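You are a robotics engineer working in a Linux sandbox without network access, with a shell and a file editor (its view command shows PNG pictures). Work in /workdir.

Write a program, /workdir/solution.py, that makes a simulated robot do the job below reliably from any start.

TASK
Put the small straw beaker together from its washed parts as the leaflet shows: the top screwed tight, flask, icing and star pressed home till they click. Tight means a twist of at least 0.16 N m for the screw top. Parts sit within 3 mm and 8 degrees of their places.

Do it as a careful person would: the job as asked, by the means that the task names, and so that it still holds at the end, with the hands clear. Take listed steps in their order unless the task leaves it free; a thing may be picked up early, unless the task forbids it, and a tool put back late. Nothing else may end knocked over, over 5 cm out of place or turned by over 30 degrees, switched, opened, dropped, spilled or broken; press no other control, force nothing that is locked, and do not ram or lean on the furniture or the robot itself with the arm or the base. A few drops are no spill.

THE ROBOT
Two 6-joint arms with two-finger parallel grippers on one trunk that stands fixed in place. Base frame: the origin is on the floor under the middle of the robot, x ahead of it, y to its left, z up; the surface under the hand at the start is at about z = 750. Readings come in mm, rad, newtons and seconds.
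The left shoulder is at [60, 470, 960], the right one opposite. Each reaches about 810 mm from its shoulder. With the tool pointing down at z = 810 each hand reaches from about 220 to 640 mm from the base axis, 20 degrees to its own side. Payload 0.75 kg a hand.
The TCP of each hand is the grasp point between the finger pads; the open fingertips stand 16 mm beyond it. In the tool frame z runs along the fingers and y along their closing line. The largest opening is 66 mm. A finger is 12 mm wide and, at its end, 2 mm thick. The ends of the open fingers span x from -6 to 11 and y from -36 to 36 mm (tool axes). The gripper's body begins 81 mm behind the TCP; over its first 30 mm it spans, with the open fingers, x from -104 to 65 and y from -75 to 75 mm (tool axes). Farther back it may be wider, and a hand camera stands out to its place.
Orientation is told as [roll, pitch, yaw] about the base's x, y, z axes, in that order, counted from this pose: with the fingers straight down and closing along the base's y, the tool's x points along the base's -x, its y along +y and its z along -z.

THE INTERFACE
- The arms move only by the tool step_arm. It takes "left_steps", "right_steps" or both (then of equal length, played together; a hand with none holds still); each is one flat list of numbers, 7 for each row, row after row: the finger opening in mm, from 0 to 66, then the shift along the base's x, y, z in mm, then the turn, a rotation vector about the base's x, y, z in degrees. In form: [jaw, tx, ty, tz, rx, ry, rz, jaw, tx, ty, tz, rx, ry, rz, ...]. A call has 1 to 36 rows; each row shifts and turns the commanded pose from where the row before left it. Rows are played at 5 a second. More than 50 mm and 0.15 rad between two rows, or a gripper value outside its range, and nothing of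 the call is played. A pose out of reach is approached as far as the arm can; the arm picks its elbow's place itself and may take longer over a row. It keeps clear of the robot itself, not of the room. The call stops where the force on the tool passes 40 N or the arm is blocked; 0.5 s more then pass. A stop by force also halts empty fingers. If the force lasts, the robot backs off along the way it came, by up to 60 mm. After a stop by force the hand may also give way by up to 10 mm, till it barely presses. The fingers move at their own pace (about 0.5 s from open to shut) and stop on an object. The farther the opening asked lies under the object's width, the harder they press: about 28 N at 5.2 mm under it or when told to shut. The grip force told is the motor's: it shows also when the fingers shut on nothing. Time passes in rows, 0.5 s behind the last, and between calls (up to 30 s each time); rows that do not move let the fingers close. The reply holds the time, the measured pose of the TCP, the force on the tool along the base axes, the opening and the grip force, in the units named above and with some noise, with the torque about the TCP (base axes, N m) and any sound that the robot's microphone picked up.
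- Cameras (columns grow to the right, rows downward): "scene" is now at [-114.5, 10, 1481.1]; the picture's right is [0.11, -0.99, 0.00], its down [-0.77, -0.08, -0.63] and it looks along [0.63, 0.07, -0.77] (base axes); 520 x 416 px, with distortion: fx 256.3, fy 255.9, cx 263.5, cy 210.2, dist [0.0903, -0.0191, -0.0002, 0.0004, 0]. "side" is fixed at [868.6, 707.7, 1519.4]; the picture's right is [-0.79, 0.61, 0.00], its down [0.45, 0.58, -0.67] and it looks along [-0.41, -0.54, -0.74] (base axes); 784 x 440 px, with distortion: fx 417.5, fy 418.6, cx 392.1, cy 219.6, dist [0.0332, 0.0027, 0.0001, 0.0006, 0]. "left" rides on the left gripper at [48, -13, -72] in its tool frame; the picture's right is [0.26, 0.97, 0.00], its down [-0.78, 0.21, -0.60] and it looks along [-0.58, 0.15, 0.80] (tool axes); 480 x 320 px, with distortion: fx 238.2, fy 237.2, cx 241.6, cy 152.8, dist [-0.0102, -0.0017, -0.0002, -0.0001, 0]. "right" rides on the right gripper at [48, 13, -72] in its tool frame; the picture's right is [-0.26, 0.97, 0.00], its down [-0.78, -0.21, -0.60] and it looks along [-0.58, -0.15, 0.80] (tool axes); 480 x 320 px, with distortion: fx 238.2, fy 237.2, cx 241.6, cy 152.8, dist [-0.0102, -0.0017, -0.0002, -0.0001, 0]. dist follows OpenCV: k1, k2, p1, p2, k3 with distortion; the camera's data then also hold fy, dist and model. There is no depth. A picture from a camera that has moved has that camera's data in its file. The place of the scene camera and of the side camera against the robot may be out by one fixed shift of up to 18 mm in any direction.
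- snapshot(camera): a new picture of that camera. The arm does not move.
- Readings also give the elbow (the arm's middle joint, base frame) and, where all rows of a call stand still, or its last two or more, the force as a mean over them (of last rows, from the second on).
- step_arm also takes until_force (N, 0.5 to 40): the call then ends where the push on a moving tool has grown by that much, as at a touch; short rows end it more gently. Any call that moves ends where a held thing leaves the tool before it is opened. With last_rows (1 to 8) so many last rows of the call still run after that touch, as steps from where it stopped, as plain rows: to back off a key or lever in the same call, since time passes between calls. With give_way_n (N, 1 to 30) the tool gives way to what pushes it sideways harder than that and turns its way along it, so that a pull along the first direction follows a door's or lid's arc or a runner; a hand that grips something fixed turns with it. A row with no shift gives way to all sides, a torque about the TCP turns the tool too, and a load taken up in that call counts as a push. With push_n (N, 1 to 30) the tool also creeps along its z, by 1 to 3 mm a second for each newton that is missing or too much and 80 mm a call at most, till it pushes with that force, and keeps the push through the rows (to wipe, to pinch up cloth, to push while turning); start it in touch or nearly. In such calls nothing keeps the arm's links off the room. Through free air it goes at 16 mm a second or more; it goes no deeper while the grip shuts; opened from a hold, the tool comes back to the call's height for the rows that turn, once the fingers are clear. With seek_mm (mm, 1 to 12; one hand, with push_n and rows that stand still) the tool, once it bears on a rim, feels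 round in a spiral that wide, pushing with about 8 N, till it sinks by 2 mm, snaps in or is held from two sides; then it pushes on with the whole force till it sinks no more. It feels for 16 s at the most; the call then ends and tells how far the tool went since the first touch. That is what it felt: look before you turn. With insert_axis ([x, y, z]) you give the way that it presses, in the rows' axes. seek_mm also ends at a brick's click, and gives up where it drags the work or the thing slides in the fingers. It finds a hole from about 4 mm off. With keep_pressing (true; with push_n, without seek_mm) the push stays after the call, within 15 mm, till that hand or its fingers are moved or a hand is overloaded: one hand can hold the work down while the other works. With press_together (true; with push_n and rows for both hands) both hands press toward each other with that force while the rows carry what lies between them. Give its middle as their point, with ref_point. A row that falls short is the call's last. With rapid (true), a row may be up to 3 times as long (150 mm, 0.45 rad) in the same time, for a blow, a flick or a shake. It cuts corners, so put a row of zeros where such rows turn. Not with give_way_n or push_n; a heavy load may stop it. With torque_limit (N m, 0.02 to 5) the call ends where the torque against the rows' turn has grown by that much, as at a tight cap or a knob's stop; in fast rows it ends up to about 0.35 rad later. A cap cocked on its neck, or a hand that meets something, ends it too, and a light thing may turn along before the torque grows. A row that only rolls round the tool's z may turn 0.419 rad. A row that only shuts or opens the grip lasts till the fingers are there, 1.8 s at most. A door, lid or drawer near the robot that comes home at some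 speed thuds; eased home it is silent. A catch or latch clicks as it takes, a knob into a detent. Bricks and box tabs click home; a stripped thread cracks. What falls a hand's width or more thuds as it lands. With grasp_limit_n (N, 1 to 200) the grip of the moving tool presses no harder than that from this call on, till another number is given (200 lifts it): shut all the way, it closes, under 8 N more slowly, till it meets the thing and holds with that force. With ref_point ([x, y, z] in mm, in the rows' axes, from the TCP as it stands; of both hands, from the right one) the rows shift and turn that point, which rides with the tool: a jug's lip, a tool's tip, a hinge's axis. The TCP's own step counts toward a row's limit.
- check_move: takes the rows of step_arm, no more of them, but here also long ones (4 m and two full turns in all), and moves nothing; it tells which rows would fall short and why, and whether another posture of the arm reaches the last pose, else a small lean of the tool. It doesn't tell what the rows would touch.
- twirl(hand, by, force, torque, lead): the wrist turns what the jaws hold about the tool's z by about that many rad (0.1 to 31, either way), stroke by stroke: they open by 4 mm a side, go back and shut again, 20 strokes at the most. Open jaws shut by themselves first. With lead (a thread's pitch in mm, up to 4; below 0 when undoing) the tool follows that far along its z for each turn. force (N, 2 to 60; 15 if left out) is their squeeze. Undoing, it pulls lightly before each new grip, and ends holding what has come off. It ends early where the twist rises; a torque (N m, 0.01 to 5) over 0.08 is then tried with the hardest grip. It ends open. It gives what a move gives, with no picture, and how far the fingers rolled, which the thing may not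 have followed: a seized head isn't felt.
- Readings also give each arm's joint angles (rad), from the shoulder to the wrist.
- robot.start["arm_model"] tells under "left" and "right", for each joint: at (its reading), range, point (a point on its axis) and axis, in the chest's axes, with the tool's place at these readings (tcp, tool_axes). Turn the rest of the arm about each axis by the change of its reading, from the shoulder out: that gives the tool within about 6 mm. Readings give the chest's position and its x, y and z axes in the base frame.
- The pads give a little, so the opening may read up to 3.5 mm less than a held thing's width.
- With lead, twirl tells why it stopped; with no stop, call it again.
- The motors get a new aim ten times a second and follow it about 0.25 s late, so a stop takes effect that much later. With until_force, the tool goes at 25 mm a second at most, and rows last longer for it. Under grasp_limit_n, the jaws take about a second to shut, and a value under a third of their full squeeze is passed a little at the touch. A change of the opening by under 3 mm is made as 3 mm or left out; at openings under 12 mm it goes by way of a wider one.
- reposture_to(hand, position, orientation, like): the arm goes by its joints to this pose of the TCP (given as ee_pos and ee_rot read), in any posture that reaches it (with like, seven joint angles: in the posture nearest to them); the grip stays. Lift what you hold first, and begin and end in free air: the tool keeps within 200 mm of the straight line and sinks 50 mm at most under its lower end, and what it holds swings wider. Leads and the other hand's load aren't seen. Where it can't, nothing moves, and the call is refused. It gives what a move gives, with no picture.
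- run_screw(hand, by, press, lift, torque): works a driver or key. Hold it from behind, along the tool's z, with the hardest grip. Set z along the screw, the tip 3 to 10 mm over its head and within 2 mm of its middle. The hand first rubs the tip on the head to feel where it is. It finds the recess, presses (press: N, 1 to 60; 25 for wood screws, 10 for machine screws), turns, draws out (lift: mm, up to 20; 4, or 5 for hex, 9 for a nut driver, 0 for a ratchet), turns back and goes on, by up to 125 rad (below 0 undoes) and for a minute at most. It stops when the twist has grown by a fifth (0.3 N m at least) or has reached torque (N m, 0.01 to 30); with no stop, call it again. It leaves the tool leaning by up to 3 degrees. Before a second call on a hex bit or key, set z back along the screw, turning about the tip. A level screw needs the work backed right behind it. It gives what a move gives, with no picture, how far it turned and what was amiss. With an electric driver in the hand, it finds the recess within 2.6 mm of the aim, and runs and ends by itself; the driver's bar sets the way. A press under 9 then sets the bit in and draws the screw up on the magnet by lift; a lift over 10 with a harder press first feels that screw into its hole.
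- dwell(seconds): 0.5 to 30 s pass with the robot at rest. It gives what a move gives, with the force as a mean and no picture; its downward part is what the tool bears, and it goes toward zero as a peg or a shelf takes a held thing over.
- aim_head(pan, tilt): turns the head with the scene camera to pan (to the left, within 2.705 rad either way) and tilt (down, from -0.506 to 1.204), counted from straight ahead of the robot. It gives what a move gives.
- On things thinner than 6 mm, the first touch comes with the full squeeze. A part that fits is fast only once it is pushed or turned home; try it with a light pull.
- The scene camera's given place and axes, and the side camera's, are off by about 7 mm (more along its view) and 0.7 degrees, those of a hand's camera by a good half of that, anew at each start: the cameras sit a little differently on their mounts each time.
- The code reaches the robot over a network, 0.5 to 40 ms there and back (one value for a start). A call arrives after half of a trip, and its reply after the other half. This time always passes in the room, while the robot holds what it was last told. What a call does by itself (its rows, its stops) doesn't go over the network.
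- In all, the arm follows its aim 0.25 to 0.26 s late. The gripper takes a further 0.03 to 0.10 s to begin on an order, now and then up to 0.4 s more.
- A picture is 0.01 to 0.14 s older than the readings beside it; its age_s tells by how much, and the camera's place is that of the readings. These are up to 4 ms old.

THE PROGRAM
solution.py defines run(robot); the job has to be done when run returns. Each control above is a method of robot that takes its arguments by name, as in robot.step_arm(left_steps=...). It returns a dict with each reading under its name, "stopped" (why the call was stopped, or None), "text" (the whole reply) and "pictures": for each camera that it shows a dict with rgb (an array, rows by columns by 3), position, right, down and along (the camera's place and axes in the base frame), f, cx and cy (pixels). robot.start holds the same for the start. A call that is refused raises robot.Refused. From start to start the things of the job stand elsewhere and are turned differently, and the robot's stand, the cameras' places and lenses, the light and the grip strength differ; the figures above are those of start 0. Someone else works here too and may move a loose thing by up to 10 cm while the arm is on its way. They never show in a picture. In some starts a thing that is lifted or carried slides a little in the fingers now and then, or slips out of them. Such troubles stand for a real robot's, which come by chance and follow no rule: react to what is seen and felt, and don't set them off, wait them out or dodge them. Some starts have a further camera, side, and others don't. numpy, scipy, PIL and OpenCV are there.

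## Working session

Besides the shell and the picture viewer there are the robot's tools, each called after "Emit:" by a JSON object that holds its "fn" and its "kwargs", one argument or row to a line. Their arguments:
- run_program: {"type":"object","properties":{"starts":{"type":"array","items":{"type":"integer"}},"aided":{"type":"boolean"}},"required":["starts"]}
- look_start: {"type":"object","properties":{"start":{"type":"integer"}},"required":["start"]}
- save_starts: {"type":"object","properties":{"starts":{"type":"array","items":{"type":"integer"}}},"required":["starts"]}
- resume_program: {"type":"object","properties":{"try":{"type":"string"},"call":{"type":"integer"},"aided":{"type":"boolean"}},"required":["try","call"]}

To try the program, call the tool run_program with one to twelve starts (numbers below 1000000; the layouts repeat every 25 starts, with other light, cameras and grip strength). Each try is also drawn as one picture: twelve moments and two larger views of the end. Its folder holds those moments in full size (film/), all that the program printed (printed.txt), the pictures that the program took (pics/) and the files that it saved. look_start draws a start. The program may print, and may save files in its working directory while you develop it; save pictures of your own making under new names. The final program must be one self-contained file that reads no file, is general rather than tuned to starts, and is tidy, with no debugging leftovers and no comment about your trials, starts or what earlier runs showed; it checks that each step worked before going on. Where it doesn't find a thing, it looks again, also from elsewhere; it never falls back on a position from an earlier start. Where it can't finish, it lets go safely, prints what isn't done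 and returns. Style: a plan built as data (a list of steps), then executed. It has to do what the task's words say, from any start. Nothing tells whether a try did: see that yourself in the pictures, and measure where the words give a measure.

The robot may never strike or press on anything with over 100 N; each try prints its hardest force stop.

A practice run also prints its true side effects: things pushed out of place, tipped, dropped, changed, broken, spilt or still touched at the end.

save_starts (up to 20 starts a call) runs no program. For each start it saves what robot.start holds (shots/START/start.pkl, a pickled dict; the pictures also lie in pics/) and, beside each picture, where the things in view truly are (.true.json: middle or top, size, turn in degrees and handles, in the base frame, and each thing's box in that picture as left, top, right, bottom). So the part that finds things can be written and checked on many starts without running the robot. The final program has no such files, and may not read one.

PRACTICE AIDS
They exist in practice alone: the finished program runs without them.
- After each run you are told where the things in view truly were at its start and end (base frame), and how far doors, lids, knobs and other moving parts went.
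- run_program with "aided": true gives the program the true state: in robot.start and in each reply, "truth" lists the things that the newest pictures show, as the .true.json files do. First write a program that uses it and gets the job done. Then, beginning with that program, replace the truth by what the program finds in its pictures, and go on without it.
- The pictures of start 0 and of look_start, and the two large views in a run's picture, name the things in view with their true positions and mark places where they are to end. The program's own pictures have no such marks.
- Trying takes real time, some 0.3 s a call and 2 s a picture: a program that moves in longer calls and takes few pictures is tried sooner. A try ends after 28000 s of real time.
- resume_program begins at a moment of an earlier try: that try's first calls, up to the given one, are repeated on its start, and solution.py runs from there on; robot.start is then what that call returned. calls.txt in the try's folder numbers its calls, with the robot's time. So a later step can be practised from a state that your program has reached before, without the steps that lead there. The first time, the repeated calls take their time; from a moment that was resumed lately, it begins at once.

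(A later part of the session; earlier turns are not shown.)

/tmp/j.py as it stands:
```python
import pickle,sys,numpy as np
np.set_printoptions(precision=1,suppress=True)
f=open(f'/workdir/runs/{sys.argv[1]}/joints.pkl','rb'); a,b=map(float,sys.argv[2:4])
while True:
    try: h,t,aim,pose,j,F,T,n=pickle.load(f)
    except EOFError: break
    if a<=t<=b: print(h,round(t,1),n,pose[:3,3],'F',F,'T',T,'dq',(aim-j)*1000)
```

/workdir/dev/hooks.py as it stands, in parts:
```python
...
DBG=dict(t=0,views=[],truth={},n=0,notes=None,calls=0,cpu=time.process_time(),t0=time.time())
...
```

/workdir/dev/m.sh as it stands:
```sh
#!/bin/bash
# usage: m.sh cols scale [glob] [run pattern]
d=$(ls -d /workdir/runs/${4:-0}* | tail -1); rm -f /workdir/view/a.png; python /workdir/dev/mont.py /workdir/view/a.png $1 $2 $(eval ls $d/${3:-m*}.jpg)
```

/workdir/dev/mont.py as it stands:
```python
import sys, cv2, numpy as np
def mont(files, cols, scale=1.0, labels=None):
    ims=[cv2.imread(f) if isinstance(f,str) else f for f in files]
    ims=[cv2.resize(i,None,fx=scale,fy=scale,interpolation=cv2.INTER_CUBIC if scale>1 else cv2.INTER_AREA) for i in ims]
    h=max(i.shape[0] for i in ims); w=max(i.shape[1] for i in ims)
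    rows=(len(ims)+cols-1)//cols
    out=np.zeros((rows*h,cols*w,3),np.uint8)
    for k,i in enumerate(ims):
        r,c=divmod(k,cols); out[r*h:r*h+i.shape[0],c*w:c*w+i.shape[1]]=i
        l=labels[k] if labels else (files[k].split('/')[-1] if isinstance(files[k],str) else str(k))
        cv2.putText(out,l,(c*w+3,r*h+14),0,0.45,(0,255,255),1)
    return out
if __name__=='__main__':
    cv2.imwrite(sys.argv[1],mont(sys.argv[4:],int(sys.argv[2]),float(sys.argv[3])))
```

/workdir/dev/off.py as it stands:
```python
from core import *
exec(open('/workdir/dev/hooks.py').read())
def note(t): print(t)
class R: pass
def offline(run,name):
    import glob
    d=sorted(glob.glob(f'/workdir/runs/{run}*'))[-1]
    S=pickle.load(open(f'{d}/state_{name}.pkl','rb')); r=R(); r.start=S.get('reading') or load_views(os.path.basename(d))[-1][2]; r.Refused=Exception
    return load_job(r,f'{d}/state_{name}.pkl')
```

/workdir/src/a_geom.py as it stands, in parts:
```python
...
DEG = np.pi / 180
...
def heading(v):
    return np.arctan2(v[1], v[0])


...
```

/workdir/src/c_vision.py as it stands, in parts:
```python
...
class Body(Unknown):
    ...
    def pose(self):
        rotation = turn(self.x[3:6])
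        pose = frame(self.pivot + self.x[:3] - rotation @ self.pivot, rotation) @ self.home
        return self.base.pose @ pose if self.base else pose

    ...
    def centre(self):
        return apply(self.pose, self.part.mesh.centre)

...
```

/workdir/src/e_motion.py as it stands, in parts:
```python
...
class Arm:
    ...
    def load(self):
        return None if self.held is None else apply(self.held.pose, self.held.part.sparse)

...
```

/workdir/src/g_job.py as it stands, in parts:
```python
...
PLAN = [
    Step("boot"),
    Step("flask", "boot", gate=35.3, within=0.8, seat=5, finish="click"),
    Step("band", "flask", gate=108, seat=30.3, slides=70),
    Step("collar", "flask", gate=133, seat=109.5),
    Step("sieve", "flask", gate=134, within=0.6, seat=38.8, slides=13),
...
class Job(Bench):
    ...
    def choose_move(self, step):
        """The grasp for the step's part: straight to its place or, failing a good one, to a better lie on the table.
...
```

```bash
cd /workdir; awk '$1>=1170 && $1<=1235' runs/042_start107/notes.txt | cut -c1-220; python - <<'E'
import pickle,numpy as np
f=open('/workdir/runs/042_start107/views.pkl','rb')
while True:
    try: h,P,r,tr=pickle.load(f)
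    except EOFError: break
    if 1100<r['t']<1260: print(h,round(r['t']),[(n,tr[n]['yaw'],tr[n]['centre']) for n in ('collar','loop','boot','top') if n in tr])
E
```

```text
1170    glide ahead 2.6 off [-0.6 -0.7  0. ] twist 0.0 push 0.5
1170    glide ahead 1.5 off [-0.7 -0.   0. ] twist 0.0 push 1.0
1171    glide ahead 0.9 off [-2.2  1.3  0. ] twist 0.0 push 1.3
1172    glide ahead 0.7 off [-0.3  0.9 -0. ] twist 0.0 push -2.1
1173  shut 51.0 force 32.5 at (np.float64(1.1839537046520334), array([ 0.91906662,  0.71902588, -0.00125311]))
1173    glide ahead 14.0 off [0. 0. 0.] twist 0.0 push -0.8
1174    glide ahead 6.2 off [ 0.4 -0.8  0. ] twist 0.0 push 2.6
1174    glide ahead 2.6 off [-0.1  0.4  0. ] twist 0.0 push 2.7
1175    glide ahead 0.2 off [-0.9  1.   0. ] twist 0.0 push 0.5
1176   m125 0.83 icing at [280.8 220.2 791.9] tilt 2.9 d [-0. -0. -0.] [-0.4 -0.   0. ] sq 0.00 true-est [-0.7 -2.8  0.4] tilt 0
1182    glide ahead 14.9 off [-1.3 -4.1  0. ] twist 0.0 push -1.7
1182    glide ahead 6.6 off [-0.5 -0.2  0. ] twist 0.0 push 1.3
1183    glide ahead 4.2 off [0.2 0.8 0. ] twist 0.0 push 0.3
1184    glide ahead -0.3 off [ 0.4 -0.3  0. ] twist 0.0 push 1.0
1194   m128 0.76 icing at [299.1  -8.8 961.8] tilt 1.2 d [ 0.   0.  -0.4] [ 1.4  0.1 -0.4] sq 0.00 true-est [-1.1 -1.4  1.5] tilt 2
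1194   m128 0.69 boot at [298.5  -6.8 749.1] tilt 0.1 d [-0.6  1.3 -0.9] [ 0. -0. -0.] sq -0.00 true-est [-0.5 -1.2  0.3] tilt 0
1194   m128 0.90 loop at [298.6  -6.6 899.5] tilt 0.1 d [ 0.2  0.5 -0. ] [ 0.  -0.  -0.6] sq -0.00 true-est [-0.6 -1.4  1.4] tilt 0
1194   parts flask 0.73 [ 0.  -0.3 -0. ] band 0.46 [-0.2 -0.1  0. ] collar 0.89 [0.  0.6 0.2] sieve 0.00 [0. 0. 0.] seal 0.00 [0. 0. 0.] top 0.70 [-0.1 -0.1 -0.2] straw 0.76 [-0.  -0.2  0. ] loop 0.90 [ 0.2  0.5 -0. ]
1194    glide ahead 29.2 off [-0.7  1.6  0. ] twist 1.2 push 0.6
1197    glide ahead 21.6 off [-0.5  1.4  0. ] twist 1.1 push 0.9
1198    glide ahead 10.9 off [-0.6 -0.6  0. ] twist 0.0 push 1.3
1198    glide ahead 4.3 off [-0.4 -0.7  0. ] twist 0.0 push 1.7
1199    glide ahead 1.3 off [0.  0.5 0. ] twist 0.0 push 1.2
1200    glide ahead -1.9 off [ 0.7 -0.1  0. ] twist 0.0 push 1.2
1201    glide ahead -2.1 off [ 1.  -0.5  0. ] twist 0.0 push -0.8
1202    glide ahead -1.4 off [0.1 0.8 0. ] twist 0.0 push -1.8
1202    glide ahead -2.3 off [0.1 0.8 0. ] twist 0.0 push 0.8
1203    glide ahead -3.5 off [ 0.1 -0.   0. ] twist 0.0 push 0.0
1203    glide ahead 3.5 off [ 0.1 -0.   0. ] twist 0.0 push 0.0
1204    glide ahead -0.3 off [ 1. -1.  0.] twist 0.0 push -0.6
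1204  icing attempt 0: 20.7 of 25.0 left; [ 1. -1.  0.]
1204    glide ahead 21.7 off [ 1. -1.  0.] twist 0.0 push -0.6
1204    glide ahead 21.8 off [ 0.6 -0.6  0. ] twist 0.0 push -0.6
1205    glide ahead 19.1 off [-0.1  0.4  0. ] twist 0.0 push 0.4
1206    glide ahead 18.2 off [-0.   0.4  0. ] twist 0.0 push 1.2
1206    glide ahead 13.6 off [0.2 0.2 0. ] twist 0.0 push 1.5
1207    glide ahead 9.4 off [-0.1  0.3  0. ] twist 0.0 push 1.2
1208    glide ahead 7.2 off [-0.4  0.3  0. ] twist 0.0 push 4.3
1209    met at 6.9 push 10.6 free 1.2
1209  hop attempt 0: 6.9
1209   truth loop [274.0, -8.0, 903.0] 0° [901.0, 906.0]; icing [297.0, -8.0, 921.0] 1° [911.0, 930.0]
1209    glide ahead 2.6 off [ 0.8 -1.3  0. ] twist 0.0 push 1.0
1210    glide ahead 4.2 off [ 1.  -0.8  0. ] twist 0.0 push -0.1
1211    glide ahead -0.4 off [0.1 0.3 0. ] twist 0.0 push 1.8
1211    glide ahead 9.8 off [0.1 0.3 0. ] twist 0.0 push -1.8
1212    met at 7.8 push 8.5 free 1.2
1212  hop attempt 1: 7.8
1212   truth loop [274.0, -8.0, 903.0] 0° [901.0, 906.0]; icing [299.0, -10.0, 922.0] 2° [912.0, 931.0]
1212    glide ahead 2.4 off [-2.2  1.8  0. ] twist 0.8 push 0.1
1213    glide ahead 4.2 off [-1.  -0.2  0. ] twist 0.0 push -0.2
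1214    glide ahead 3.9 off [-0.1 -1.2  0. ] twist 0.0 push 1.9
1214    glide ahead 1.7 off [ 0.2 -1.1  0. ] twist 0.0 push 1.8
1215    glide ahead 1.4 off [ 0.1 -1.   0. ] twist 0.0 push 1.6
1216    glide ahead 0.8 off [ 0.6 -1.4  0. ] twist 0.0 push 0.4
1217    glide ahead 0.3 off [-0.4  0.4  0. ] twist 0.0 push 0.3
1217    glide ahead 10.0 off [-0.4  0.4  0. ] twist 0.0 push -0.3
1217    glide ahead 7.1 off [-0.7  1.   0. ] twist 0.0 push 2.6
1218    glide ahead 6.8 off [-0.6  0.6  0. ] twist 0.0 push 3.5
1219    glide ahead 4.2 off [-0.6 -0.   0. ] twist 0.0 push 1.4
1219    glide ahead 2.4 off [-0.1 -0.1  0. ] twist 0.0 push 3.9
1221    met at 2.1 push 8.5 free 2.4
1221  hop attempt 2: 2.1
1222    press 3 left 0.7 off [-0.2 -0.2  0. ] force [ 1.8 -1.8 10.8]
1222    press 6 left 0.7 off [-0.2 -0.3  0. ] force [ 1.8 -1.2 11.9]
1223    press 9 left 0.7 off [ 0.1 -0.6  0. ] force [-0.3  0.3 12.9]
1224    press 12 left 0.6 off [ 0.3 -1.2  0. ] force [-1.2  3.6 13. ]
1224    press 15 left 0.3 off [ 0.2 -0.8  0. ] force [-1.2  1.7 15.3]
1225   >> heard: snap
1225    press 18 left -0.3 off [ 0.1 -0.5  0. ] force [-0.1  3.2 18. ]
1227    glide ahead 22.0 off [ 0. -0.  0.] twist 0.0 push -0.8
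1228    glide ahead 20.2 off [ 1.4 -2.4  0.1] twist 0.9 push 1.9
1229    glide ahead 15.6 off [ 1.9 -3.   0.1] twist 1.3 push 1.7
1230    glide ahead 4.5 off [0.4 0.3 0. ] twist 0.0 push 1.6
1230    glide ahead 4.0 off [ 0.5 -0.2  0. ] twist 0.7 push 1.1
1231    glide ahead 1.1 off [ 0.2  0.3 -0. ] twist 0.0 push 0.3
1232    glide ahead -0.8 off [-0.2  0.5 -0. ] twist 0.0 push 1.0
1233   m132 0.89 icing at [298.   -7.  905.3] tilt 1.0 d [ 0.3 -1.2  0.1] [0.6 1.2 0.2] sq -0.00 true-est [-1.2 -0.9  1. ] tilt 0
1233   m132 0.70 boot at [298.5  -7.3 749.9] tilt 0.2 d [-0.1 -0.5 -0.1] [-0.2 -0.1 -0. ] sq -0.00 true-est [-1.4 -0.7 -0.5] tilt 0
1233   m132 0.83 loop at [298.7  -7.1 900.4] tilt 0.2 d [0.6 0.2 0.1] [ 0.  0. -1.] sq 0.00 true-est [-0.7 -1.4  0.6] tilt 0
1233   parts flask 0.33 [-0.1 -0.1  0. ] band 0.42 [-0.2  0.1  0.1] collar 0.73 [0.1 0.3 0.1] sieve 0.00 [0. 0. 0.] seal 0.00 [0. 0. 0.] top 0.42 [-0.3 -0.  -0.1] straw 0.58 [-0.3 -0.  -0. ] loop 0.83 [0.6 0.2 0.1]
1233 misfit icing [-0.1  0.3  1.2  0. ] support 0.89
1233 == star call 996 cpu 165 real 2084
1233 pick star right cost 8.4 direct False lean -105 open 39 tool z [ 0.2  -0.04 -0.98] q [  45.   50.   66.  -14.   57. -118.]
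right 1112 [('collar', 180.0, [298.0, -7.0, 837.0]), ('loop', -96.0, [468.0, -106.0, 819.0]), ('boot', -38.0, [298.0, -8.0, 767.0]), ('top', -56.0, [298.0, -8.0, 893.0])]
left 1123 [('collar', 180.0, [298.0, -7.0, 837.0]), ('loop', 180.0, [271.0, -9.0, 961.0]), ('boot', -38.0, [298.0, -8.0, 767.0]), ('top', -56.0, [298.0, -8.0, 893.0])]
left 1129 [('collar', 180.0, [298.0, -7.0, 837.0]), ('loop', -180.0, [271.0, -9.0, 961.0]), ('boot', -38.0, [298.0, -8.0, 767.0]), ('top', -56.0, [298.0, -8.0, 893.0])]
right 1129 [('collar', 180.0, [298.0, -7.0, 837.0]), ('loop', -180.0, [271.0, -9.0, 961.0]), ('boot', -38.0, [298.0, -8.0, 767.0]), ('top', -56.0, [298.0, -8.0, 893.0])]
right 1150 [('collar', 180.0, [298.0, -7.0, 837.0]), ('loop', -180.0, [274.0, -8.0, 903.0]), ('boot', -38.0, [298.0, -8.0, 767.0]), ('top', -56.0, [298.0, -8.0, 893.0])]
left 1150 [('collar', 180.0, [298.0, -7.0, 837.0]), ('loop', -180.0, [274.0, -8.0, 903.0]), ('boot', -38.0, [298.0, -8.0, 767.0]), ('top', -56.0, [298.0, -8.0, 893.0])]
left 1162 [('collar', 180.0, [298.0, -7.0, 837.0]), ('loop', -180.0, [274.0, -8.0, 903.0]), ('boot', -38.0, [298.0, -8.0, 767.0]), ('top', -56.0, [298.0, -8.0, 893.0])]
left 1176 [('collar', 180.0, [298.0, -7.0, 837.0]), ('loop', -180.0, [274.0, -8.0, 903.0]), ('boot', -38.0, [298.0, -8.0, 767.0]), ('top', -56.0, [298.0, -8.0, 893.0])]
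right 1188 [('collar', 180.0, [298.0, -7.0, 837.0]), ('loop', -180.0, [274.0, -8.0, 903.0]), ('boot', -38.0, [298.0, -8.0, 767.0]), ('top', -56.0, [298.0, -8.0, 893.0])]
right 1194 [('collar', 180.0, [298.0, -7.0, 837.0]), ('loop', -180.0, [274.0, -8.0, 903.0]), ('boot', -38.0, [298.0, -8.0, 767.0]), ('top', -56.0, [298.0, -8.0, 893.0])]
left 1194 [('collar', 180.0, [298.0, -7.0, 837.0]), ('loop', -180.0, [274.0, -8.0, 903.0]), ('boot', -38.0, [298.0, -8.0, 767.0]), ('top', -56.0, [298.0, -8.0, 893.0])]
right 1209 [('collar', 180.0, [298.0, -7.0, 837.0]), ('loop', -180.0, [274.0, -8.0, 903.0]), ('boot', -38.0, [298.0, -8.0, 767.0]), ('top', -56.0, [298.0, -8.0, 893.0])]
right 1212 [('collar', 180.0, [298.0, -7.0, 837.0]), ('loop', -180.0, [274.0, -8.0, 903.0]), ('boot', -38.0, [298.0, -8.0, 767.0]), ('top', -56.0, [298.0, -8.0, 893.0])]
left 1233 [('collar', 165.0, [297.0, -8.0, 837.0]), ('loop', 179.0, [274.0, -8.0, 903.0]), ('boot', -38.0, [297.0, -8.0, 767.0]), ('top', -56.0, [297.0, -8.0, 893.0])]
right 1233 [('collar', 165.0, [297.0, -8.0, 837.0]), ('loop', 179.0, [274.0, -8.0, 903.0]), ('boot', -38.0, [297.0, -8.0, 767.0]), ('top', -56.0, [297.0, -8.0, 893.0])]
right 1259 [('collar', 165.0, [297.0, -8.0, 837.0]), ('loop', 179.0, [274.0, -8.0, 903.0]), ('boot', -38.0, [297.0, -8.0, 767.0]), ('top', -56.0, [297.0, -8.0, 893.0])]
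```

```bash
cd /workdir; dev/m.sh 3 0.6 "{m128_1*,m128_2*,m129*,m130*,m132_0*,m132_1*}" 042_start107; python /tmp/j.py 042_start107 1211 1234 | cut -c1-170
```

```text
left 1211.5 1 [303.4 -10.8 930.6] F [ 0.8 -1.9  8.5] T [0.14, 0.12, 0.0] dq [-2.2 -8.2  0.6 -1.2 -0.6 -1.3]
left 1212.2 1 [303.3 -10.3 930.7] F [ 1.  -0.1 -0.1] T [0.03, -0.02, -0.03] dq [ -1.9 -14.6 -15.9  -1.1   4.3  -1.1]
left 1213.0 1 [302.2  -8.5 928.9] F [ 2.3 -3.8  0.2] T [-0.01, 0.01, -0.06] dq [  5.6 -25.5  -6.1  -2.    5.1   7.6]
left 1213.7 1 [301.3  -7.6 929.2] F [-0.1  1.7 -1.9] T [-0.03, -0.01, -0.04] dq [  5.9 -26.3 -22.2  -1.4   4.7   5.8]
left 1214.4 1 [301.   -7.7 931.4] F [-0.2  1.6 -1.8] T [-0.04, -0.03, -0.01] dq [  5.  -27.2 -19.8  -0.5   1.5   6.5]
left 1215.2 1 [301.1  -7.8 931.7] F [-1.9  4.5 -1.6] T [-0.01, 0.0, -0.02] dq [  5.4  -4.5 -27.   -0.5   5.9   4.9]
left 1215.9 1 [300.7  -7.4 932.3] F [-2.4  3.4 -0.4] T [0.01, -0.02, -0.01] dq [  5.4  -7.8 -28.1  -1.3   4.5   4.8]
left 1216.6 1 [301.6  -9.2 932.8] F [-2.1  4.3 -0.3] T [-0.03, -0.04, -0.05] dq [  5.2  -5.8 -23.7  -0.5   4.3   4.6]
left 1217.3 1 [301.9  -9.7 929.9] F [ 1.4 -1.4  2.6] T [0.04, 0.04, 0.0] dq [  5.5 -10.6 -12.6  -0.6   8.4   5.1]
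left 1218.0 1 [301.8  -9.3 929.6] F [ 2.8 -3.1  3.5] T [0.08, 0.04, -0.08] dq [  6.  -24.5  -0.4  -0.6  -3.    5.6]
left 1218.7 1 [301.7  -8.6 927. ] F [0.8 0.2 1.4] T [-0.03, -0.02, -0.05] dq [ 6.2 -4.2 -8.6 -0.2  2.6  3.9]
left 1219.4 1 [301.3  -8.5 925.2] F [1.5 0.2 3.9] T [0.12, 0.03, -0.03] dq [ 6.5 -3.8 -6.3 -0.6 -0.6  2.3]
left 1220.1 1 [301.5  -8.9 924.9] F [ 2.1 -1.4  8.5] T [0.19, 0.11, -0.05] dq [ 6.5 -2.9 -3.5 -0.1 -1.8  2.3]
left 1220.8 1 [302.  -9. 925.] F [ 2.1 -0.8  7.8] T [0.15, 0.12, -0.06] dq [  7.   -4.6 -13.5   0.8   4.4   1.6]
left 1221.5 1 [302.   -8.9 924.5] F [ 1.8 -1.8 10.8] T [0.15, 0.11, -0.04] dq [ 6.8  6.2 -7.3  1.6 10.   1.2]
left 1222.3 1 [301.7  -8.7 924.5] F [ 1.8 -1.2 11.9] T [0.14, 0.09, 0.04] dq [ 6.7 11.9 -6.2  1.6 10.1  0.9]
left 1223.0 1 [301.5  -8.1 924.5] F [-0.3  0.3 12.9] T [0.08, 0.07, 0.02] dq [ 7.4 18.  -5.9  0.3  8.7  1.6]
left 1223.7 1 [301.7  -8.5 924.4] F [-1.2  3.6 13. ] T [0.02, 0.06, 0.02] dq [  8.   20.9 -10.9  -1.    5.1   2.2]
left 1224.4 1 [301.7  -8.8 924.1] F [-1.2  1.7 15.3] T [0.11, 0.07, 0.0] dq [  7.3  26.7 -11.2   0.4   8.1   1.2]
left 1225.2 1 [302.   -8.2 923.5] F [-0.1  3.2 18. ] T [0.07, 0.08, 0.0] dq [ 8.  31.6 -5.7  1.3  7.7  3.7]
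left 1226.1 2 [301.7  -8.3 923.6] F [-0.2  3.1  2.2] T [0.01, -0.07, -0.03] dq [  6.5  -5.6 -18.2   5.1   4.3   2.9]
left 1227.4 3 [300.6  -9.7 922.5] F [ 0.  -0.2  0.8] T [0.01, -0.04, -0.02] dq [  5.9  -5.7 -21.8  -1.6  12.4   1.3]
left 1228.1 1 [299.3  -7.5 924.2] F [-1.3  2.9 -2. ] T [-0.01, -0.03, 0.02] dq [  5.6 -11.4 -32.5  -1.4  13.1   0.2]
left 1228.8 1 [298.8  -6.9 928.8] F [-0.6  1.6 -1.7] T [-0.02, 0.03, 0.01] dq [  5.8 -14.6 -38.   -2.7  15.5   2. ]
left 1229.6 1 [300.   -9.7 940. ] F [-1.8  2.2 -1.7] T [-0.04, -0.01, -0.04] dq [  4.3 -15.7 -25.2  -3.8   4.6   2.1]
left 1230.3 1 [299.9  -9.3 940.5] F [-1.   2.3 -1.2] T [-0.04, 0.02, 0.0] dq [  1.6 -16.9 -29.5  -2.4   7.4  -1.9]
left 1231.0 1 [300.2  -9.7 943.4] F [-1.4  2.9 -0.4] T [-0.03, -0.01, 0.01] dq [  1.4 -16.4 -27.9  -1.5   7.9  -2.2]
left 1231.7 1 [300.5  -9.8 945.3] F [-1.2  2.  -1. ] T [-0.06, 0.01, -0.01] dq [  0.9 -17.9 -22.1  -1.4   3.7  -3. ]
left 1233.0 4 [298.5  -6.7 967.6] F [-0.2 -0.4 -1.2] T [-0.01, 0.01, 0.01] dq [ -1.6 -28.6 -35.2   2.1  12.9  -0.8]
```

View /workdir/view/a.png

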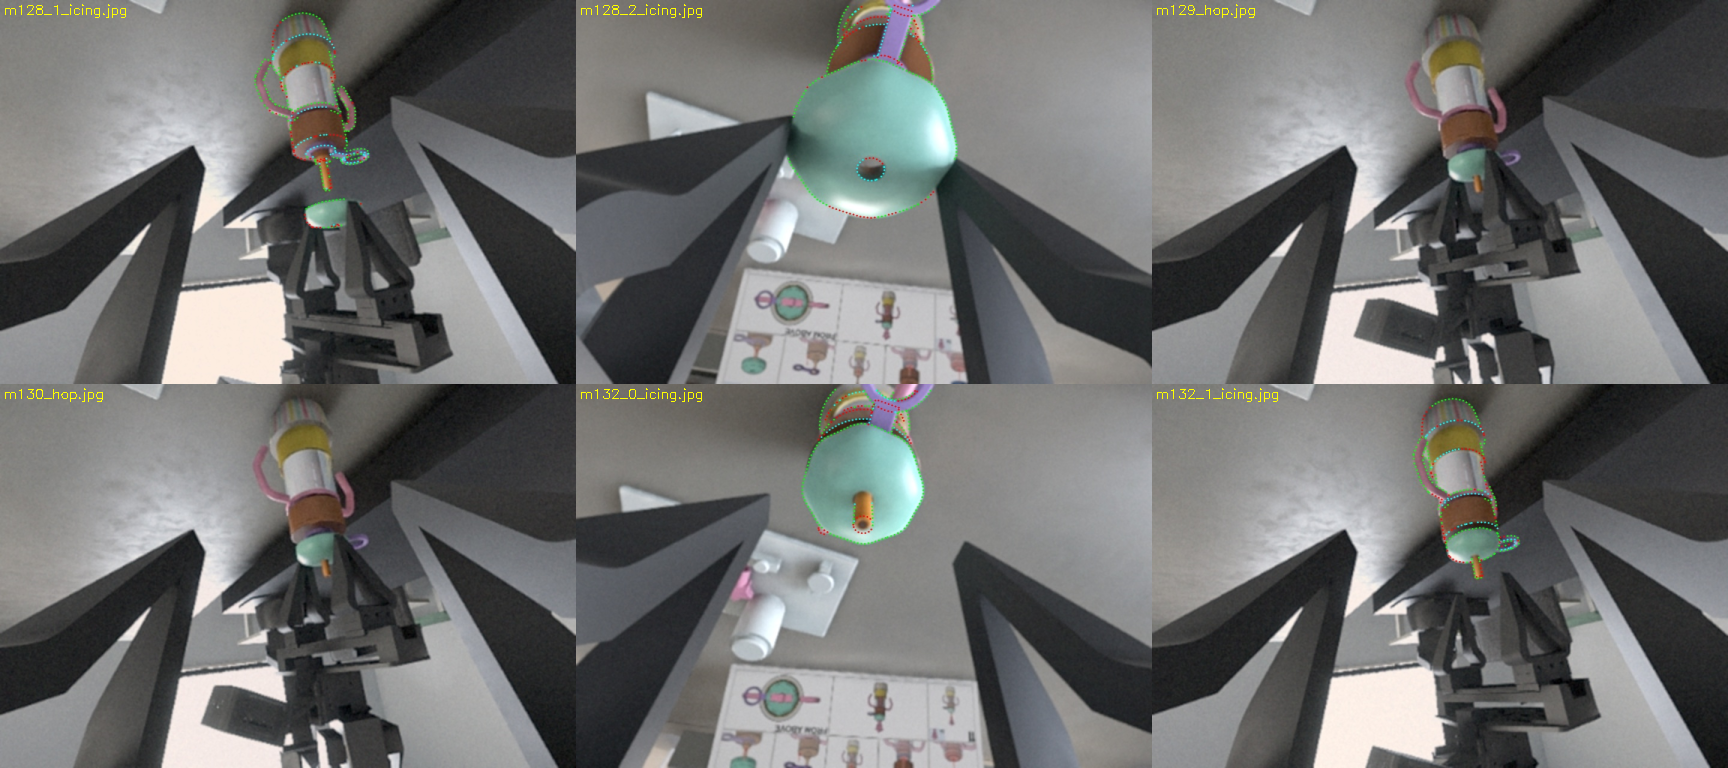

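```bash
cd /workdir; cat src/d_find.py; cat dev/t1.py dev/pt.sh dev/core.py dev/ed.py
```

```text
# ---------------------------------------------------------------- finding things

WHOLE_TABLE = ((200, -560), (860, 800))
UNSETTLED = (15, 15, 5, 12 * DEG, 12 * DEG, 15 * DEG)
RACKED = (3, 3, 0.5, DEG, DEG, 3 * DEG)
LANDMARKS = ("band", "top", "icing", "sieve", "seal")


def background(level, hidden):
    """The level round each pixel: a wide median that hidden pixels do not sway."""
    small = cv2.resize(level, None, fx=0.25, fy=0.25, interpolation=cv2.INTER_AREA)
    low, span = small.min(), np.ptp(small) + 1e-3
    steps = np.where(hidden[::4, ::4], np.indices(small.shape).sum(0) % 2, (small - low) / span) * 255
    return cv2.resize(cv2.medianBlur(steps.astype(np.uint8), 41) * (span / 255) + low, level.shape[::-1])


class Evidence:
    """How much each pixel of a view looks like a part, where nothing known is in the picture."""

    def __init__(self, view, part, known=()):
        self.view, self.camera = view, view.camera()
        hidden = cv2.dilate(view.mask(*view.hands, *known), np.ones((5, 5))) > 0
        if part.colour is None:
            level = cv2.GaussianBlur(part.stands_out(view.rgb), None, 1)
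            looks = np.clip((level - background(level, hidden)) / 0.35, 0, 1)
        else:
            looks = likeness(view.rgb, part)
        self.map = np.dstack([looks * ~hidden, ~hidden]).astype(np.float32)

    def at(self, points):
        """The likeness and the visibility of points, both weighted by how large they are seen."""
        seen = apply(inverse(self.camera), points).astype(np.float32)
        pixels = self.view.project(seen).astype(np.float32)
        size = (seen[..., 2:] > 30) * (300 / np.maximum(seen[..., 2:], 250)) ** 2
        return cv2.remap(self.map, pixels, None, cv2.INTER_LINEAR) * size


def middle_of(part):
    return part.sparse.mean(0)


def resting(part, tilt, yaw, floor):
    """The part's pose as it rests on a floor, with its middle over the origin."""
    rotation = turn(yaw * Z) @ turn(tilt * DEG * X)
    return frame([*-(rotation @ middle_of(part))[:2], floor - (part.mesh.vertices @ rotation[2]).min()], rotation)


def likely_spots(evidence, part, area, floor, count):
    """The points of the area over which the pictures show the most of the part's looks."""
    height = apply(resting(part, part.rests[0], 0, floor), [0, 0, part.rim[1]] if part.rim else middle_of(part))[2]
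    grid = np.stack(np.meshgrid(*(np.arange(low, high, 4.0) for low, high in zip(*area)), height), -1)[:, :, 0]
    total = sum(each.at(grid) for each in evidence)
    if part.rim:
        off = np.hypot(*np.mgrid[-14:15, -14:15]) * 4 - part.rim[0]
        narrow, wide = (np.exp(-(off / width) ** 2) for width in (4, 12))
        share = cv2.filter2D(total[..., 0] / (total[..., 1] + 0.15), -1, narrow / narrow.sum() - 0.9 * wide / wide.sum())
    else:
        total = cv2.GaussianBlur(total, None, part.mesh.radius / 9)
        share = total[..., 0] / (total[..., 1] + 0.15)
    peaks = (share >= cv2.dilate(share, np.ones((15, 15)))) & (share > 0.02)
    return grid[peaks][np.argsort(-share[peaks])[:count]] * [1, 1, 0]


def likely_poses(evidence, part, spot, floor, tilts):
    """For each way to lie, the poses near the spot that cover most of the part's looks, as (share, pose)."""
    points = part.sparse[np.random.default_rng(0).permutation(len(part.sparse))[:70]]
    steps = [0] if part.rim else np.linspace(-0.6, 0.6, 11) * part.mesh.radius
    shifts = spot + np.array([(x, y, 0) for x in steps for y in steps])
    evidence = [each for each in evidence if each.at(shifts[None] + floor * Z)[..., 1].any()]
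    found = []
    for tilt in tilts if evidence else ():
        period = 2 * np.pi if tilt % 180 else part.symmetry
        poses = [resting(part, tilt, yaw, floor) for yaw in np.arange(0, period + 0.01, 10 * DEG)]
        clouds = np.vstack([apply(pose, points) + shifts[:, None] for pose in poses])
        total = sum(each.at(clouds) for each in evidence).mean(1).reshape(len(poses), -1, 2)
        share = total[..., 0] / (total[..., 1] + 0.1)
        merit = share * np.sqrt(total[..., 1])
        best = merit.max(1).argmax()
        for k in {best, (best + 18) % 36 if period > np.pi else best}:
            found.append((share[k, merit[k].argmax()], shifted(poses[k], shifts[merit[k].argmax()])))
    return found


def floors_under(part, spot, board):
    """The heights that a part may rest at there, and how flat it may lie on them."""
    beyond = (np.abs(apply(inverse(board.pose), spot)[:2]) - BOARD_HALF).max() if board else np.inf
    if beyond > part.mesh.radius + 15:
        return [TABLE], [RESTING]
    return [TABLE] * bool(beyond > -25) + [TABLE + BOARD_THICKNESS] * bool(beyond < 25), [RESTING, UNSETTLED]


def fitted(views, body, others):
    """Fits the body from a rough guess; gives the share of its outline that is borne out."""
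    seeing = [view for view in views if view.shows(body)]
    return support(refine(seeing, [body], others, (14, 8, 4, 2), moving_views=False), body, doubt=20) if seeing else 0


def locate(views, part, things, area=WHOLE_TABLE):
    """Finds a part that lies loose, among the things known so far; None where nothing fits."""
    others = [body for body in things.values() if body.part is not part]
    masked = [body for body in others if part.colour is None or not (body.part.clear or body.part.name == "board")]
    evidence = [Evidence(view, part, masked) for view in views]
    tried = [(0.0, 0.0, None)]

    def attempt(share, pose, spread):
        body = Body(part, pose, spread)
        tried.append((fitted(views, body, others) - 0.06 * (spread is UNSETTLED), share, body))
        tried.sort(key=lambda entry: -entry[0])
        note(f"    guess {part.name} share {share:.2f} support {[e[0] for e in tried if e[2] is body][0]:.2f} at {body.centre.round()} axis {body.pose[:3, 2].round(2)}")  #dbg

    for spot in likely_spots(evidence, part, area, TABLE, 5):
        floors, spreads = floors_under(part, spot, things.get("board"))
        guesses = sorted((guess for floor in floors for guess in likely_poses(evidence, part, spot, floor, part.rests)),
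                         key=lambda guess: -guess[0])
        for share, pose in guesses[:5]:
            if share > max(0.1, 0.7 * guesses[0][0]):
                for spread in spreads:
                    attempt(share, pose, spread)
        if tried[0][0] > 0.6:
            return tried[0][2]
    random = np.random.default_rng(0)
    for _ in range(24):
        agreed, share, body = tried[0]
        if 0.2 < agreed < 0.6 and UNSETTLED in floors_under(part, body.centre, things.get("board"))[1]:
            jolted = body.anew(UNSETTLED)
            jolted.x[:6] = random.normal(size=6) * [3, 3, 3, 0.25, 0.25, 0.25]
            attempt(share, jolted.pose, UNSETTLED)
    agreed, share, body = tried[0]
    return body if agreed > (0.33 if part.colour and share > 0.3 else 0.48) else None


def sweep(terms, low, high):
    """The pose on the table, with x, y and yaw within bounds, that best suits the terms: (evidence, points, weights)."""
    random = np.random.default_rng(0)
    tries = random.uniform(low, high, (20000, 3))
    for spread in (20, 10, 4, 0):
        merit = 0
        for evidence, points, weights in terms:
            flat = (points[:, :2] @ [1, 1j]) * np.exp(1j * tries[:, 2:]) + tries[:, :2] @ [[1], [1j]]
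            placed = np.dstack([flat.real, flat.imag, 0 * flat.real + points[:, 2] + TABLE])
            total = sum(each.at(placed) for each in evidence)
            merit = merit + ((total[..., 0] - 0.2 * total[..., 1]) / (total[..., 1] + 0.2)) @ weights
        best = tries[np.argsort(-merit)[:40]]
        tries = np.repeat(best, 50, 0) + spread * random.normal(size=(2000, 3)) * [1, 1, 0.006]
    return frame([*best[0, :2], TABLE], turn(best[0, 2] * Z))


def locate_board(views):
    """The board, as a bright oblong with the colours of the racked parts in their places."""
    part = PARTS["board"]
    edge = np.array([(x, y) for x in (-1, -0.4, 0.4, 1) for y in (-1, 0, 1) if abs(x) == 1 or y])
    points = np.vstack([np.c_[edge * (BOARD_HALF + out), np.full(len(edge), height)] for out, height in ((-14, 8), (16, 0))])
    terms = [([Evidence(view, part) for view in views], points, np.repeat([1, -1], len(edge)))]
    for name in ON_BOARD:
        cloud = apply(ON_BOARD[name], PARTS[name].sparse)
        cloud = np.random.default_rng(0).permutation(cloud[cloud[:, 2] > 55 * (name == "straw")])[:8]
        terms.append(([Evidence(view, PARTS[name]) for view in views], cloud, np.ones(len(cloud))))
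    body = Body(part, sweep(terms, (*WHOLE_TABLE[0], -np.pi), (*WHOLE_TABLE[1], np.pi)))
    agreed = fitted(views, body, [])
    note(f"    board {body.centre} {agreed:.2f}")  #dbg
    return body if agreed > 0.35 else None


def locate_racked(views, name, things):
    """A part in its own place on the board; None if it is not there."""
    body = Body(PARTS[name], things["board"].pose @ ON_BOARD[name], RACKED)
    return body if fitted(views, body, [other for other in things.values() if other.part is not body.part]) > 0.3 else None


def locate_leaflet(views, things):
    """The leaflet, as the pose that has the most brightness on its sheet and the least next to it."""
    part = PARTS["leaflet"]
    across, up = np.array([(x, s) for x in (-235, -190, -60, 60, 190, 235) for s in (-25, 20, 150, 280)]).T
    points = np.c_[across, np.where(up > 0, 0.485, 1) * up, np.maximum(0.875 * up, 0)]
    terms = [([Evidence(view, part, things.values()) for view in views], points, np.where((np.abs(across) < 210) & (up > 0), 1, -1))]
    body = Body(part, sweep(terms, (400, -400, -2.4), (850, 700, -0.7)))
    agreed = fitted(views, body, list(things.values()))
    note(f"    leaflet {body.centre} {agreed:.2f}")  #dbg
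    return body if agreed > 0.3 else None


def rough_calibration(views):
    """Finds the round, coloured parts in each view alone and brings the arms to agree on where they stand."""
    matches, bodies = [], []
    for part in (PARTS[name] for name in LANDMARKS):
        floor = TABLE + ON_BOARD.get(part.name, np.eye(4))[2, 3]
        sightings = []
        for view in views:
            evidence = [Evidence(view, part)]
            for spot in likely_spots(evidence, part, WHOLE_TABLE, floor, 2):
                for _, pose in likely_poses(evidence, part, spot, floor, [0]):
                    body = Body(part, pose, (20, 20, 8, 3 * DEG, 3 * DEG, 1e-3))
                    found = refine([view], [body], [], (10, 5, 2), moving_views=False)
                    if support(found, body, doubt=12) > 0.45:
                        sightings.append((pose[:3, 3] * [1, 1, 0], found[0]))
        if sightings:
            groups = [{id(m.view): (spot, m) for spot, m in sightings[::-1] if np.linalg.norm(spot - middle) < 55}.values()
                      for middle, _ in sightings]
            spots, group = zip(*max(groups, key=lambda group: sum(m.agreed().sum() for _, m in group)))
            bodies.append(Body(part, shifted(resting(part, 0, 0, floor), np.mean(spots, 0)), (30, 30, *RESTING[2:5], 1e-3)))
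            matches += [replace(m, body=bodies[-1]) for m in group]
            note(f"  landmark {part.name} {len(group)} of {len(sightings)} {[views.index(m.view) for m in group]}")  #dbg
    matches += [match(view, finger, [], 3) for view in views for finger in view.fingers]
    for tolerance in (30, 10, 4, 1.5):
        adjust(matches, [*views[0].calibrations.values(), *bodies], tolerance)
    calibrate(views, bodies, (10, 5, 3))


def calibrate(views, bodies, reaches, others=()):
    """Fits the arms' calibrations and the bodies to all views together."""
    for reach in reaches:
        matches = [match(view, body, [*bodies, *others], reach) for view in views for body in bodies if view.shows(body)]
        matches += [match(view, finger, [], 3) for view in views for finger in view.fingers]
        adjust(matches, [*views[0].calibrations.values(), *bodies, *views], max(reach / 3, 0.5))
    return matches


def find_things(views):
    """Everything that the views show on the table; calibrates the arms on the way."""
    rough_calibration(views)
    things = {}

    def add(name, body):
        if body:
            things[name] = body

    add("board", locate_board(views))
    add("leaflet", locate_leaflet(views, things))
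    for name in ON_BOARD if "board" in things else ():
        add(name, locate_racked(views, name, things))
    for names in (("band", "top", "icing", "sieve"), ("collar", "star", "flask", "boot", *ON_BOARD)):
        for name in names:
            add(name, things.get(name) or locate(views, PARTS[name], things))
        bodies = [body for name, body in things.items() if name != "leaflet"]
        matches = calibrate(views, bodies, (6, 3, 2), [body for body in things.values() if body not in bodies])
    note("survey " + " ".join(f"{name} {support(matches, body):.2f}" for name, body in things.items()))  #dbg
    return things
from truth import *
import sys,core,collections
class Fake:
    Refused=RuntimeError
    def __init__(s,n): s.start=pickle.load(open(f'/workdir/shots/{n}/start.pkl','rb'))
def nothing(*a): pass
core.log_view=core.calibrate_mount=core.note=nothing
name=sys.argv[1]
for n in map(int,sys.argv[2:]):
    job=Job(Fake(n)); D=start_truth(n); job.things={k:Body(PARTS[k],home_of(k,t)) for k,t in D.items()}; body=job.things[name]
    print(n,D[name]); own=apply(body.pose,body.part.cloud); print(' lowest',own[:,2].min()); others=job.clouds(name,"straw"); room,alone,whole=Room(others),Room([own]),Room([*others,own]); rows=[]
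    G=[*body.part.grips,*body.part.shifting]
    for hold in holds_of(G):
        tool=body.pose@inverse(hold.pose)
        if tool[2,2]<.05 and abs(tool[2,1])<.55:
            for arm in job.arms:
                q=arm.solve(tool)
                if strain(q)<np.inf:
                    op,g=best_opening(arm,q,hold.grip.width,whole); sb=strain(arm.solve(backed_off(tool,60)))
                    ab=min(whole.gap(arm,arm.solve(backed_off(tool,d)),op) for d in (12,30,60)) if sb<np.inf else -9
                    T=arm.links(q)[0]; L=apply(inverse(T),whole.points); fd=finger_distance(L,op); bd=box_distance(L)-6; rows.append((min(g,ab,alone.gap(arm,q,hold.grip.width+5)+1),f" fing {fd.min():.1f} {L[fd.argmin()].round()} box {bd.min():.1f} {L[bd.argmin()].round()} head {headroom(apply(T,hand_corners(op))):.1f}  g{G.index(hold.grip)} {arm.hand} lean {hold.lean} spin {hold.spin} strain {strain(q):.1f} back {sb:.1f} alone {alone.gap(arm,q,hold.grip.width+5):.1f} gap {g:.1f} room {room.gap(arm,q,hold.grip.width):.1f} above {ab:.1f}"))
    for r in sorted(rows)[::-1][:5]: print(r[1])
#!/bin/bash
cd /workdir; a=(); b=(); i=0; for s in "$@"; do if ((i%2)); then b+=($s); else a+=($s); fi; i=$((i+1)); done
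python dev/plantest.py ${a[@]} > /tmp/a.txt 2>&1 & python dev/plantest.py ${b[@]} > /tmp/b.txt 2>&1; wait; cat /tmp/a.txt /tmp/b.txt | sort -s -n -k1,1
import os,glob
os.environ.setdefault('OMP_NUM_THREADS','1'); os.environ.setdefault('OPENBLAS_NUM_THREADS','1')
for _f in sorted(glob.glob('/workdir/src/*.py')): exec(compile(open(_f).read(),_f,'exec'))
import pickle
np.set_printoptions(precision=2,suppress=True,linewidth=170)
def posture_of(o,h): return Posture(frame(o[h+'_ee_pos'],Rotation.from_euler('xyz',o[h+'_ee_rot']).as_matrix()@TOOL_DOWN),np.delete(o[h+'_joint angles'],2),o[h+'_width'])
def views_of(L,cals,first=None):
    V=[];prev=first
    for tag,o in L:
        if 'left_ee_pos' in o: prev=o
        for h,P in o['pictures'].items():
            if h in HANDS:
                v=View(h,P,{k:posture_of(prev,k) for k in HANDS},cals); v.tag=tag; v.raw=P['rgb']; v.truth=o.get('truth'); V.append(v)
    for h in HANDS:
        G=[inverse(v.postures[h].pose)@v.told for v in V if v.hand==h]
        if G: cals[h].told_mount=frame(np.mean(G,0)[:3,3],Rotation.from_matrix(np.mean(G,0)[:3,:3]).as_matrix())
    return V
def draw(view,matches,s=3,crop=None,gamma=.75):
    im=cv2.resize((255*np.clip(view.rgb/255,0,1)**gamma).astype(np.uint8)[:,:,::-1],None,fx=s,fy=s,interpolation=cv2.INTER_CUBIC)
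    for m in matches:
        if m.view is not view or not len(m.points): continue
        px=view.project(apply(view.sees(m.body),m.points)); r=m.misses()
        for p,f,w,e,o in zip(px,m.found,m.weights,r,m.outer):
            c=((0,255,0) if o else (255,255,0)) if abs(e)<1 and w>.15 else (0,0,255)
            cv2.circle(im,tuple(((p+.5)*s*8-4).astype(int)),8,c,-1,cv2.LINE_AA,3)
    if crop is not None:
        x,y,w,h=crop; x=int(np.clip(x-w/2,0,view.width-w)); y=int(np.clip(y-h/2,0,view.height-h)); im=im[y*s:(y+h)*s,x*s:(x+w)*s]
    return im
def load_views(d):
    L=[]
    with open(f'/workdir/runs/{d}/views.pkl','rb') as f:
        while True:
            try: L.append(pickle.load(f))
            except EOFError: return L
def load_state(d,name):
    S=pickle.load(open(f'/workdir/runs/{d}/state_{name}.pkl','rb')); cals={h:Calibration(h) for h in HANDS}
    for h,a in zip(HANDS,S['arms']): cals[h].x[:]=a[0]; cals[h].told_mount=a[1]
    return S,cals
def view_of(rec,cals):
    h,P,o,t=rec; P=dict(P); P['rgb']=cv2.imdecode(P['rgb'],1); v=View(h,P,{k:posture_of(o,k) for k in HANDS},cals); v.truth=t; v.reading=o; return v
def load_all(p):
    L=[]
    with open(p,'rb') as f:
        while True:
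            try: L.append(pickle.load(f))
            except EOFError: return L
def sub(f,a,b,n=1):
    f='/workdir/'+f; s=open(f).read(); assert a in s,(f,a); open(f,'w').write(s.replace(a,b) if n==0 else s.replace(a,b,n))
```

```bash
cd /workdir/dev; cat > t6.py <<'E'
from off import *
import core,time
core.note=print
job=offline('042_start106','star')
step=PLAN[10]
for n,b in job.things.items():
    if n not in job.built: print(n,b.pose[:3,3].round(1),b.centre.round(1),round(heading(b.pose[:,0])/DEG),b.pose[:3,2].round(2), DBG['truth'][n]['centre'],DBG['truth'][n]['yaw'])
t=time.time()
try:
    m=job.choose_move(step); print(m.cost,m.arm.hand,m.hold.lean,m.hold.spin,m.hold.grip,m.opening)
except Setback as e: print(e)
print(time.time()-t)
E
python t6.py
```

```text
board [ 563.  -137.5  750.4] [ 564.1 -137.5  791.4] -90 [0.03 0.   1.  ] [553.0, -151.0, 791.0] -89.0
leaflet [693.8 203.  752.7] [769.4 210.  884.3] -84 [ 0.01 -0.01  1.  ] [778.0, 205.0, 883.0] -85.0
star [ 689.6 -138.1  759. ] [ 700.3 -164.7  757.4] 22 [ 0.37 -0.93 -0.05] [686.0, -168.0, 757.0] 22.0
no hand can take the star to its place
15.432389497756958
```

```bash
cd /workdir; python - <<'E'
import pickle,numpy as np
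f=open('/workdir/runs/042_start106/views.pkl','rb'); last=None
while True:
    try: h,P,r,tr=pickle.load(f)
    except EOFError: break
    cur=[(n,tr[n]['yaw'],tr[n]['centre']) for n in ('board','star') if n in tr]
    if cur!=last: print(h,round(r['t']),cur); last=cur
E
sed -n '/== star/,$p' runs/042_start106/notes.txt | cut -c1-200 | head -60; grep -E "survey|board" runs/042_start106/notes.txt | cut -c1-250|head
```

```text
left 0 [('board', -90.0, [550.0, -140.0, 791.0]), ('star', 22.0, [686.0, -168.0, 757.0])]
right 508 [('board', -89.0, [552.0, -149.0, 791.0]), ('star', 22.0, [686.0, -168.0, 757.0])]
right 540 [('board', -89.0, [554.0, -151.0, 791.0]), ('star', 22.0, [686.0, -168.0, 757.0])]
left 1080 [('board', -89.0, [553.0, -151.0, 791.0]), ('star', 22.0, [686.0, -168.0, 757.0])]
right 1772 [('board', -89.0, [553.0, -151.0, 791.0]), ('star', 90.0, [1072.0, -266.0, 994.0])]
right 1775 [('board', -89.0, [553.0, -151.0, 791.0]), ('star', 22.0, [686.0, -168.0, 757.0])]
right 1796 [('board', -89.0, [553.0, -151.0, 791.0]), ('star', 90.0, [1072.0, -266.0, 994.0])]
right 1818 [('board', -89.0, [553.0, -151.0, 791.0]), ('star', 22.0, [686.0, -168.0, 757.0])]
right 1838 [('board', -89.0, [553.0, -151.0, 791.0]), ('star', 90.0, [1072.0, -266.0, 994.0])]
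right 1859 [('board', -89.0, [553.0, -151.0, 791.0]), ('star', 22.0, [686.0, -168.0, 757.0])]
1725 == star call 1278 cpu 221 real 2609
1725 SETBACK star: no hand can take the star to its place
1725 == setback1278 call 1278 cpu 236 real 2624
1754     guess star share 0.81 support 0.75 at [ 699. -165.  757.] axis [ 0.38 -0.92 -0.05]
1754     guess star share 0.66 support 0.30 at [ 699. -162.  757.] axis [-0.32  0.95 -0.05]
1754 SETBACK star: no hand can take the star to its place
1754 == setback1284 call 1284 cpu 253 real 2660
1775     guess star share 0.80 support 0.73 at [ 700. -164.  758.] axis [ 0.39 -0.92 -0.05]
1775     guess star share 0.65 support 0.23 at [ 704. -174.  757.] axis [-0.36  0.93 -0.05]
1775 SETBACK star: no hand can take the star to its place
1775 == setback1290 call 1290 cpu 269 real 2690
1796     guess star share 0.80 support 0.75 at [ 700. -164.  758.] axis [ 0.38 -0.92 -0.05]
1796     guess star share 0.65 support 0.22 at [ 704. -172.  757.] axis [-0.35  0.94 -0.05]
1796 SETBACK star: no hand can take the star to its place
1796 == setback1296 call 1296 cpu 285 real 2721
1818     guess star share 0.78 support 0.74 at [ 700. -164.  758.] axis [ 0.39 -0.92 -0.05]
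1818     guess star share 0.65 support 0.25 at [ 704. -174.  757.] axis [-0.42  0.9  -0.05]
1818 SETBACK star: no hand can take the star to its place
1818 == setback1302 call 1302 cpu 300 real 2750
1838     guess star share 0.79 support 0.74 at [ 700. -164.  758.] axis [ 0.39 -0.92 -0.05]
1838     guess star share 0.65 support 0.25 at [ 704. -173.  757.] axis [-0.32  0.94 -0.05]
1838 SETBACK star: no hand can take the star to its place
1838 == setback1308 call 1308 cpu 316 real 2778
1859     guess star share 0.79 support 0.72 at [ 700. -164.  758.] axis [ 0.39 -0.92 -0.05]
1859     guess star share 0.65 support 0.26 at [ 703. -173.  757.] axis [-0.36  0.93 -0.05]
1859 SETBACK star: no hand can take the star to its place
1859 == setback1314 call 1314 cpu 332 real 2808
1859 == end call 1314 cpu 332 real 2808
41     board [ 561.74474018 -138.13669492  791.27767403] 0.62
41 survey board 0.80 leaflet 0.00 seal 0.73 loop 0.64 straw 0.91 band 0.89 top 0.85 icing 0.84 sieve 0.95 collar 0.77 star 0.76 flask 0.84 boot 0.77
41 == surveyed call 26 cpu 35 real 102
```

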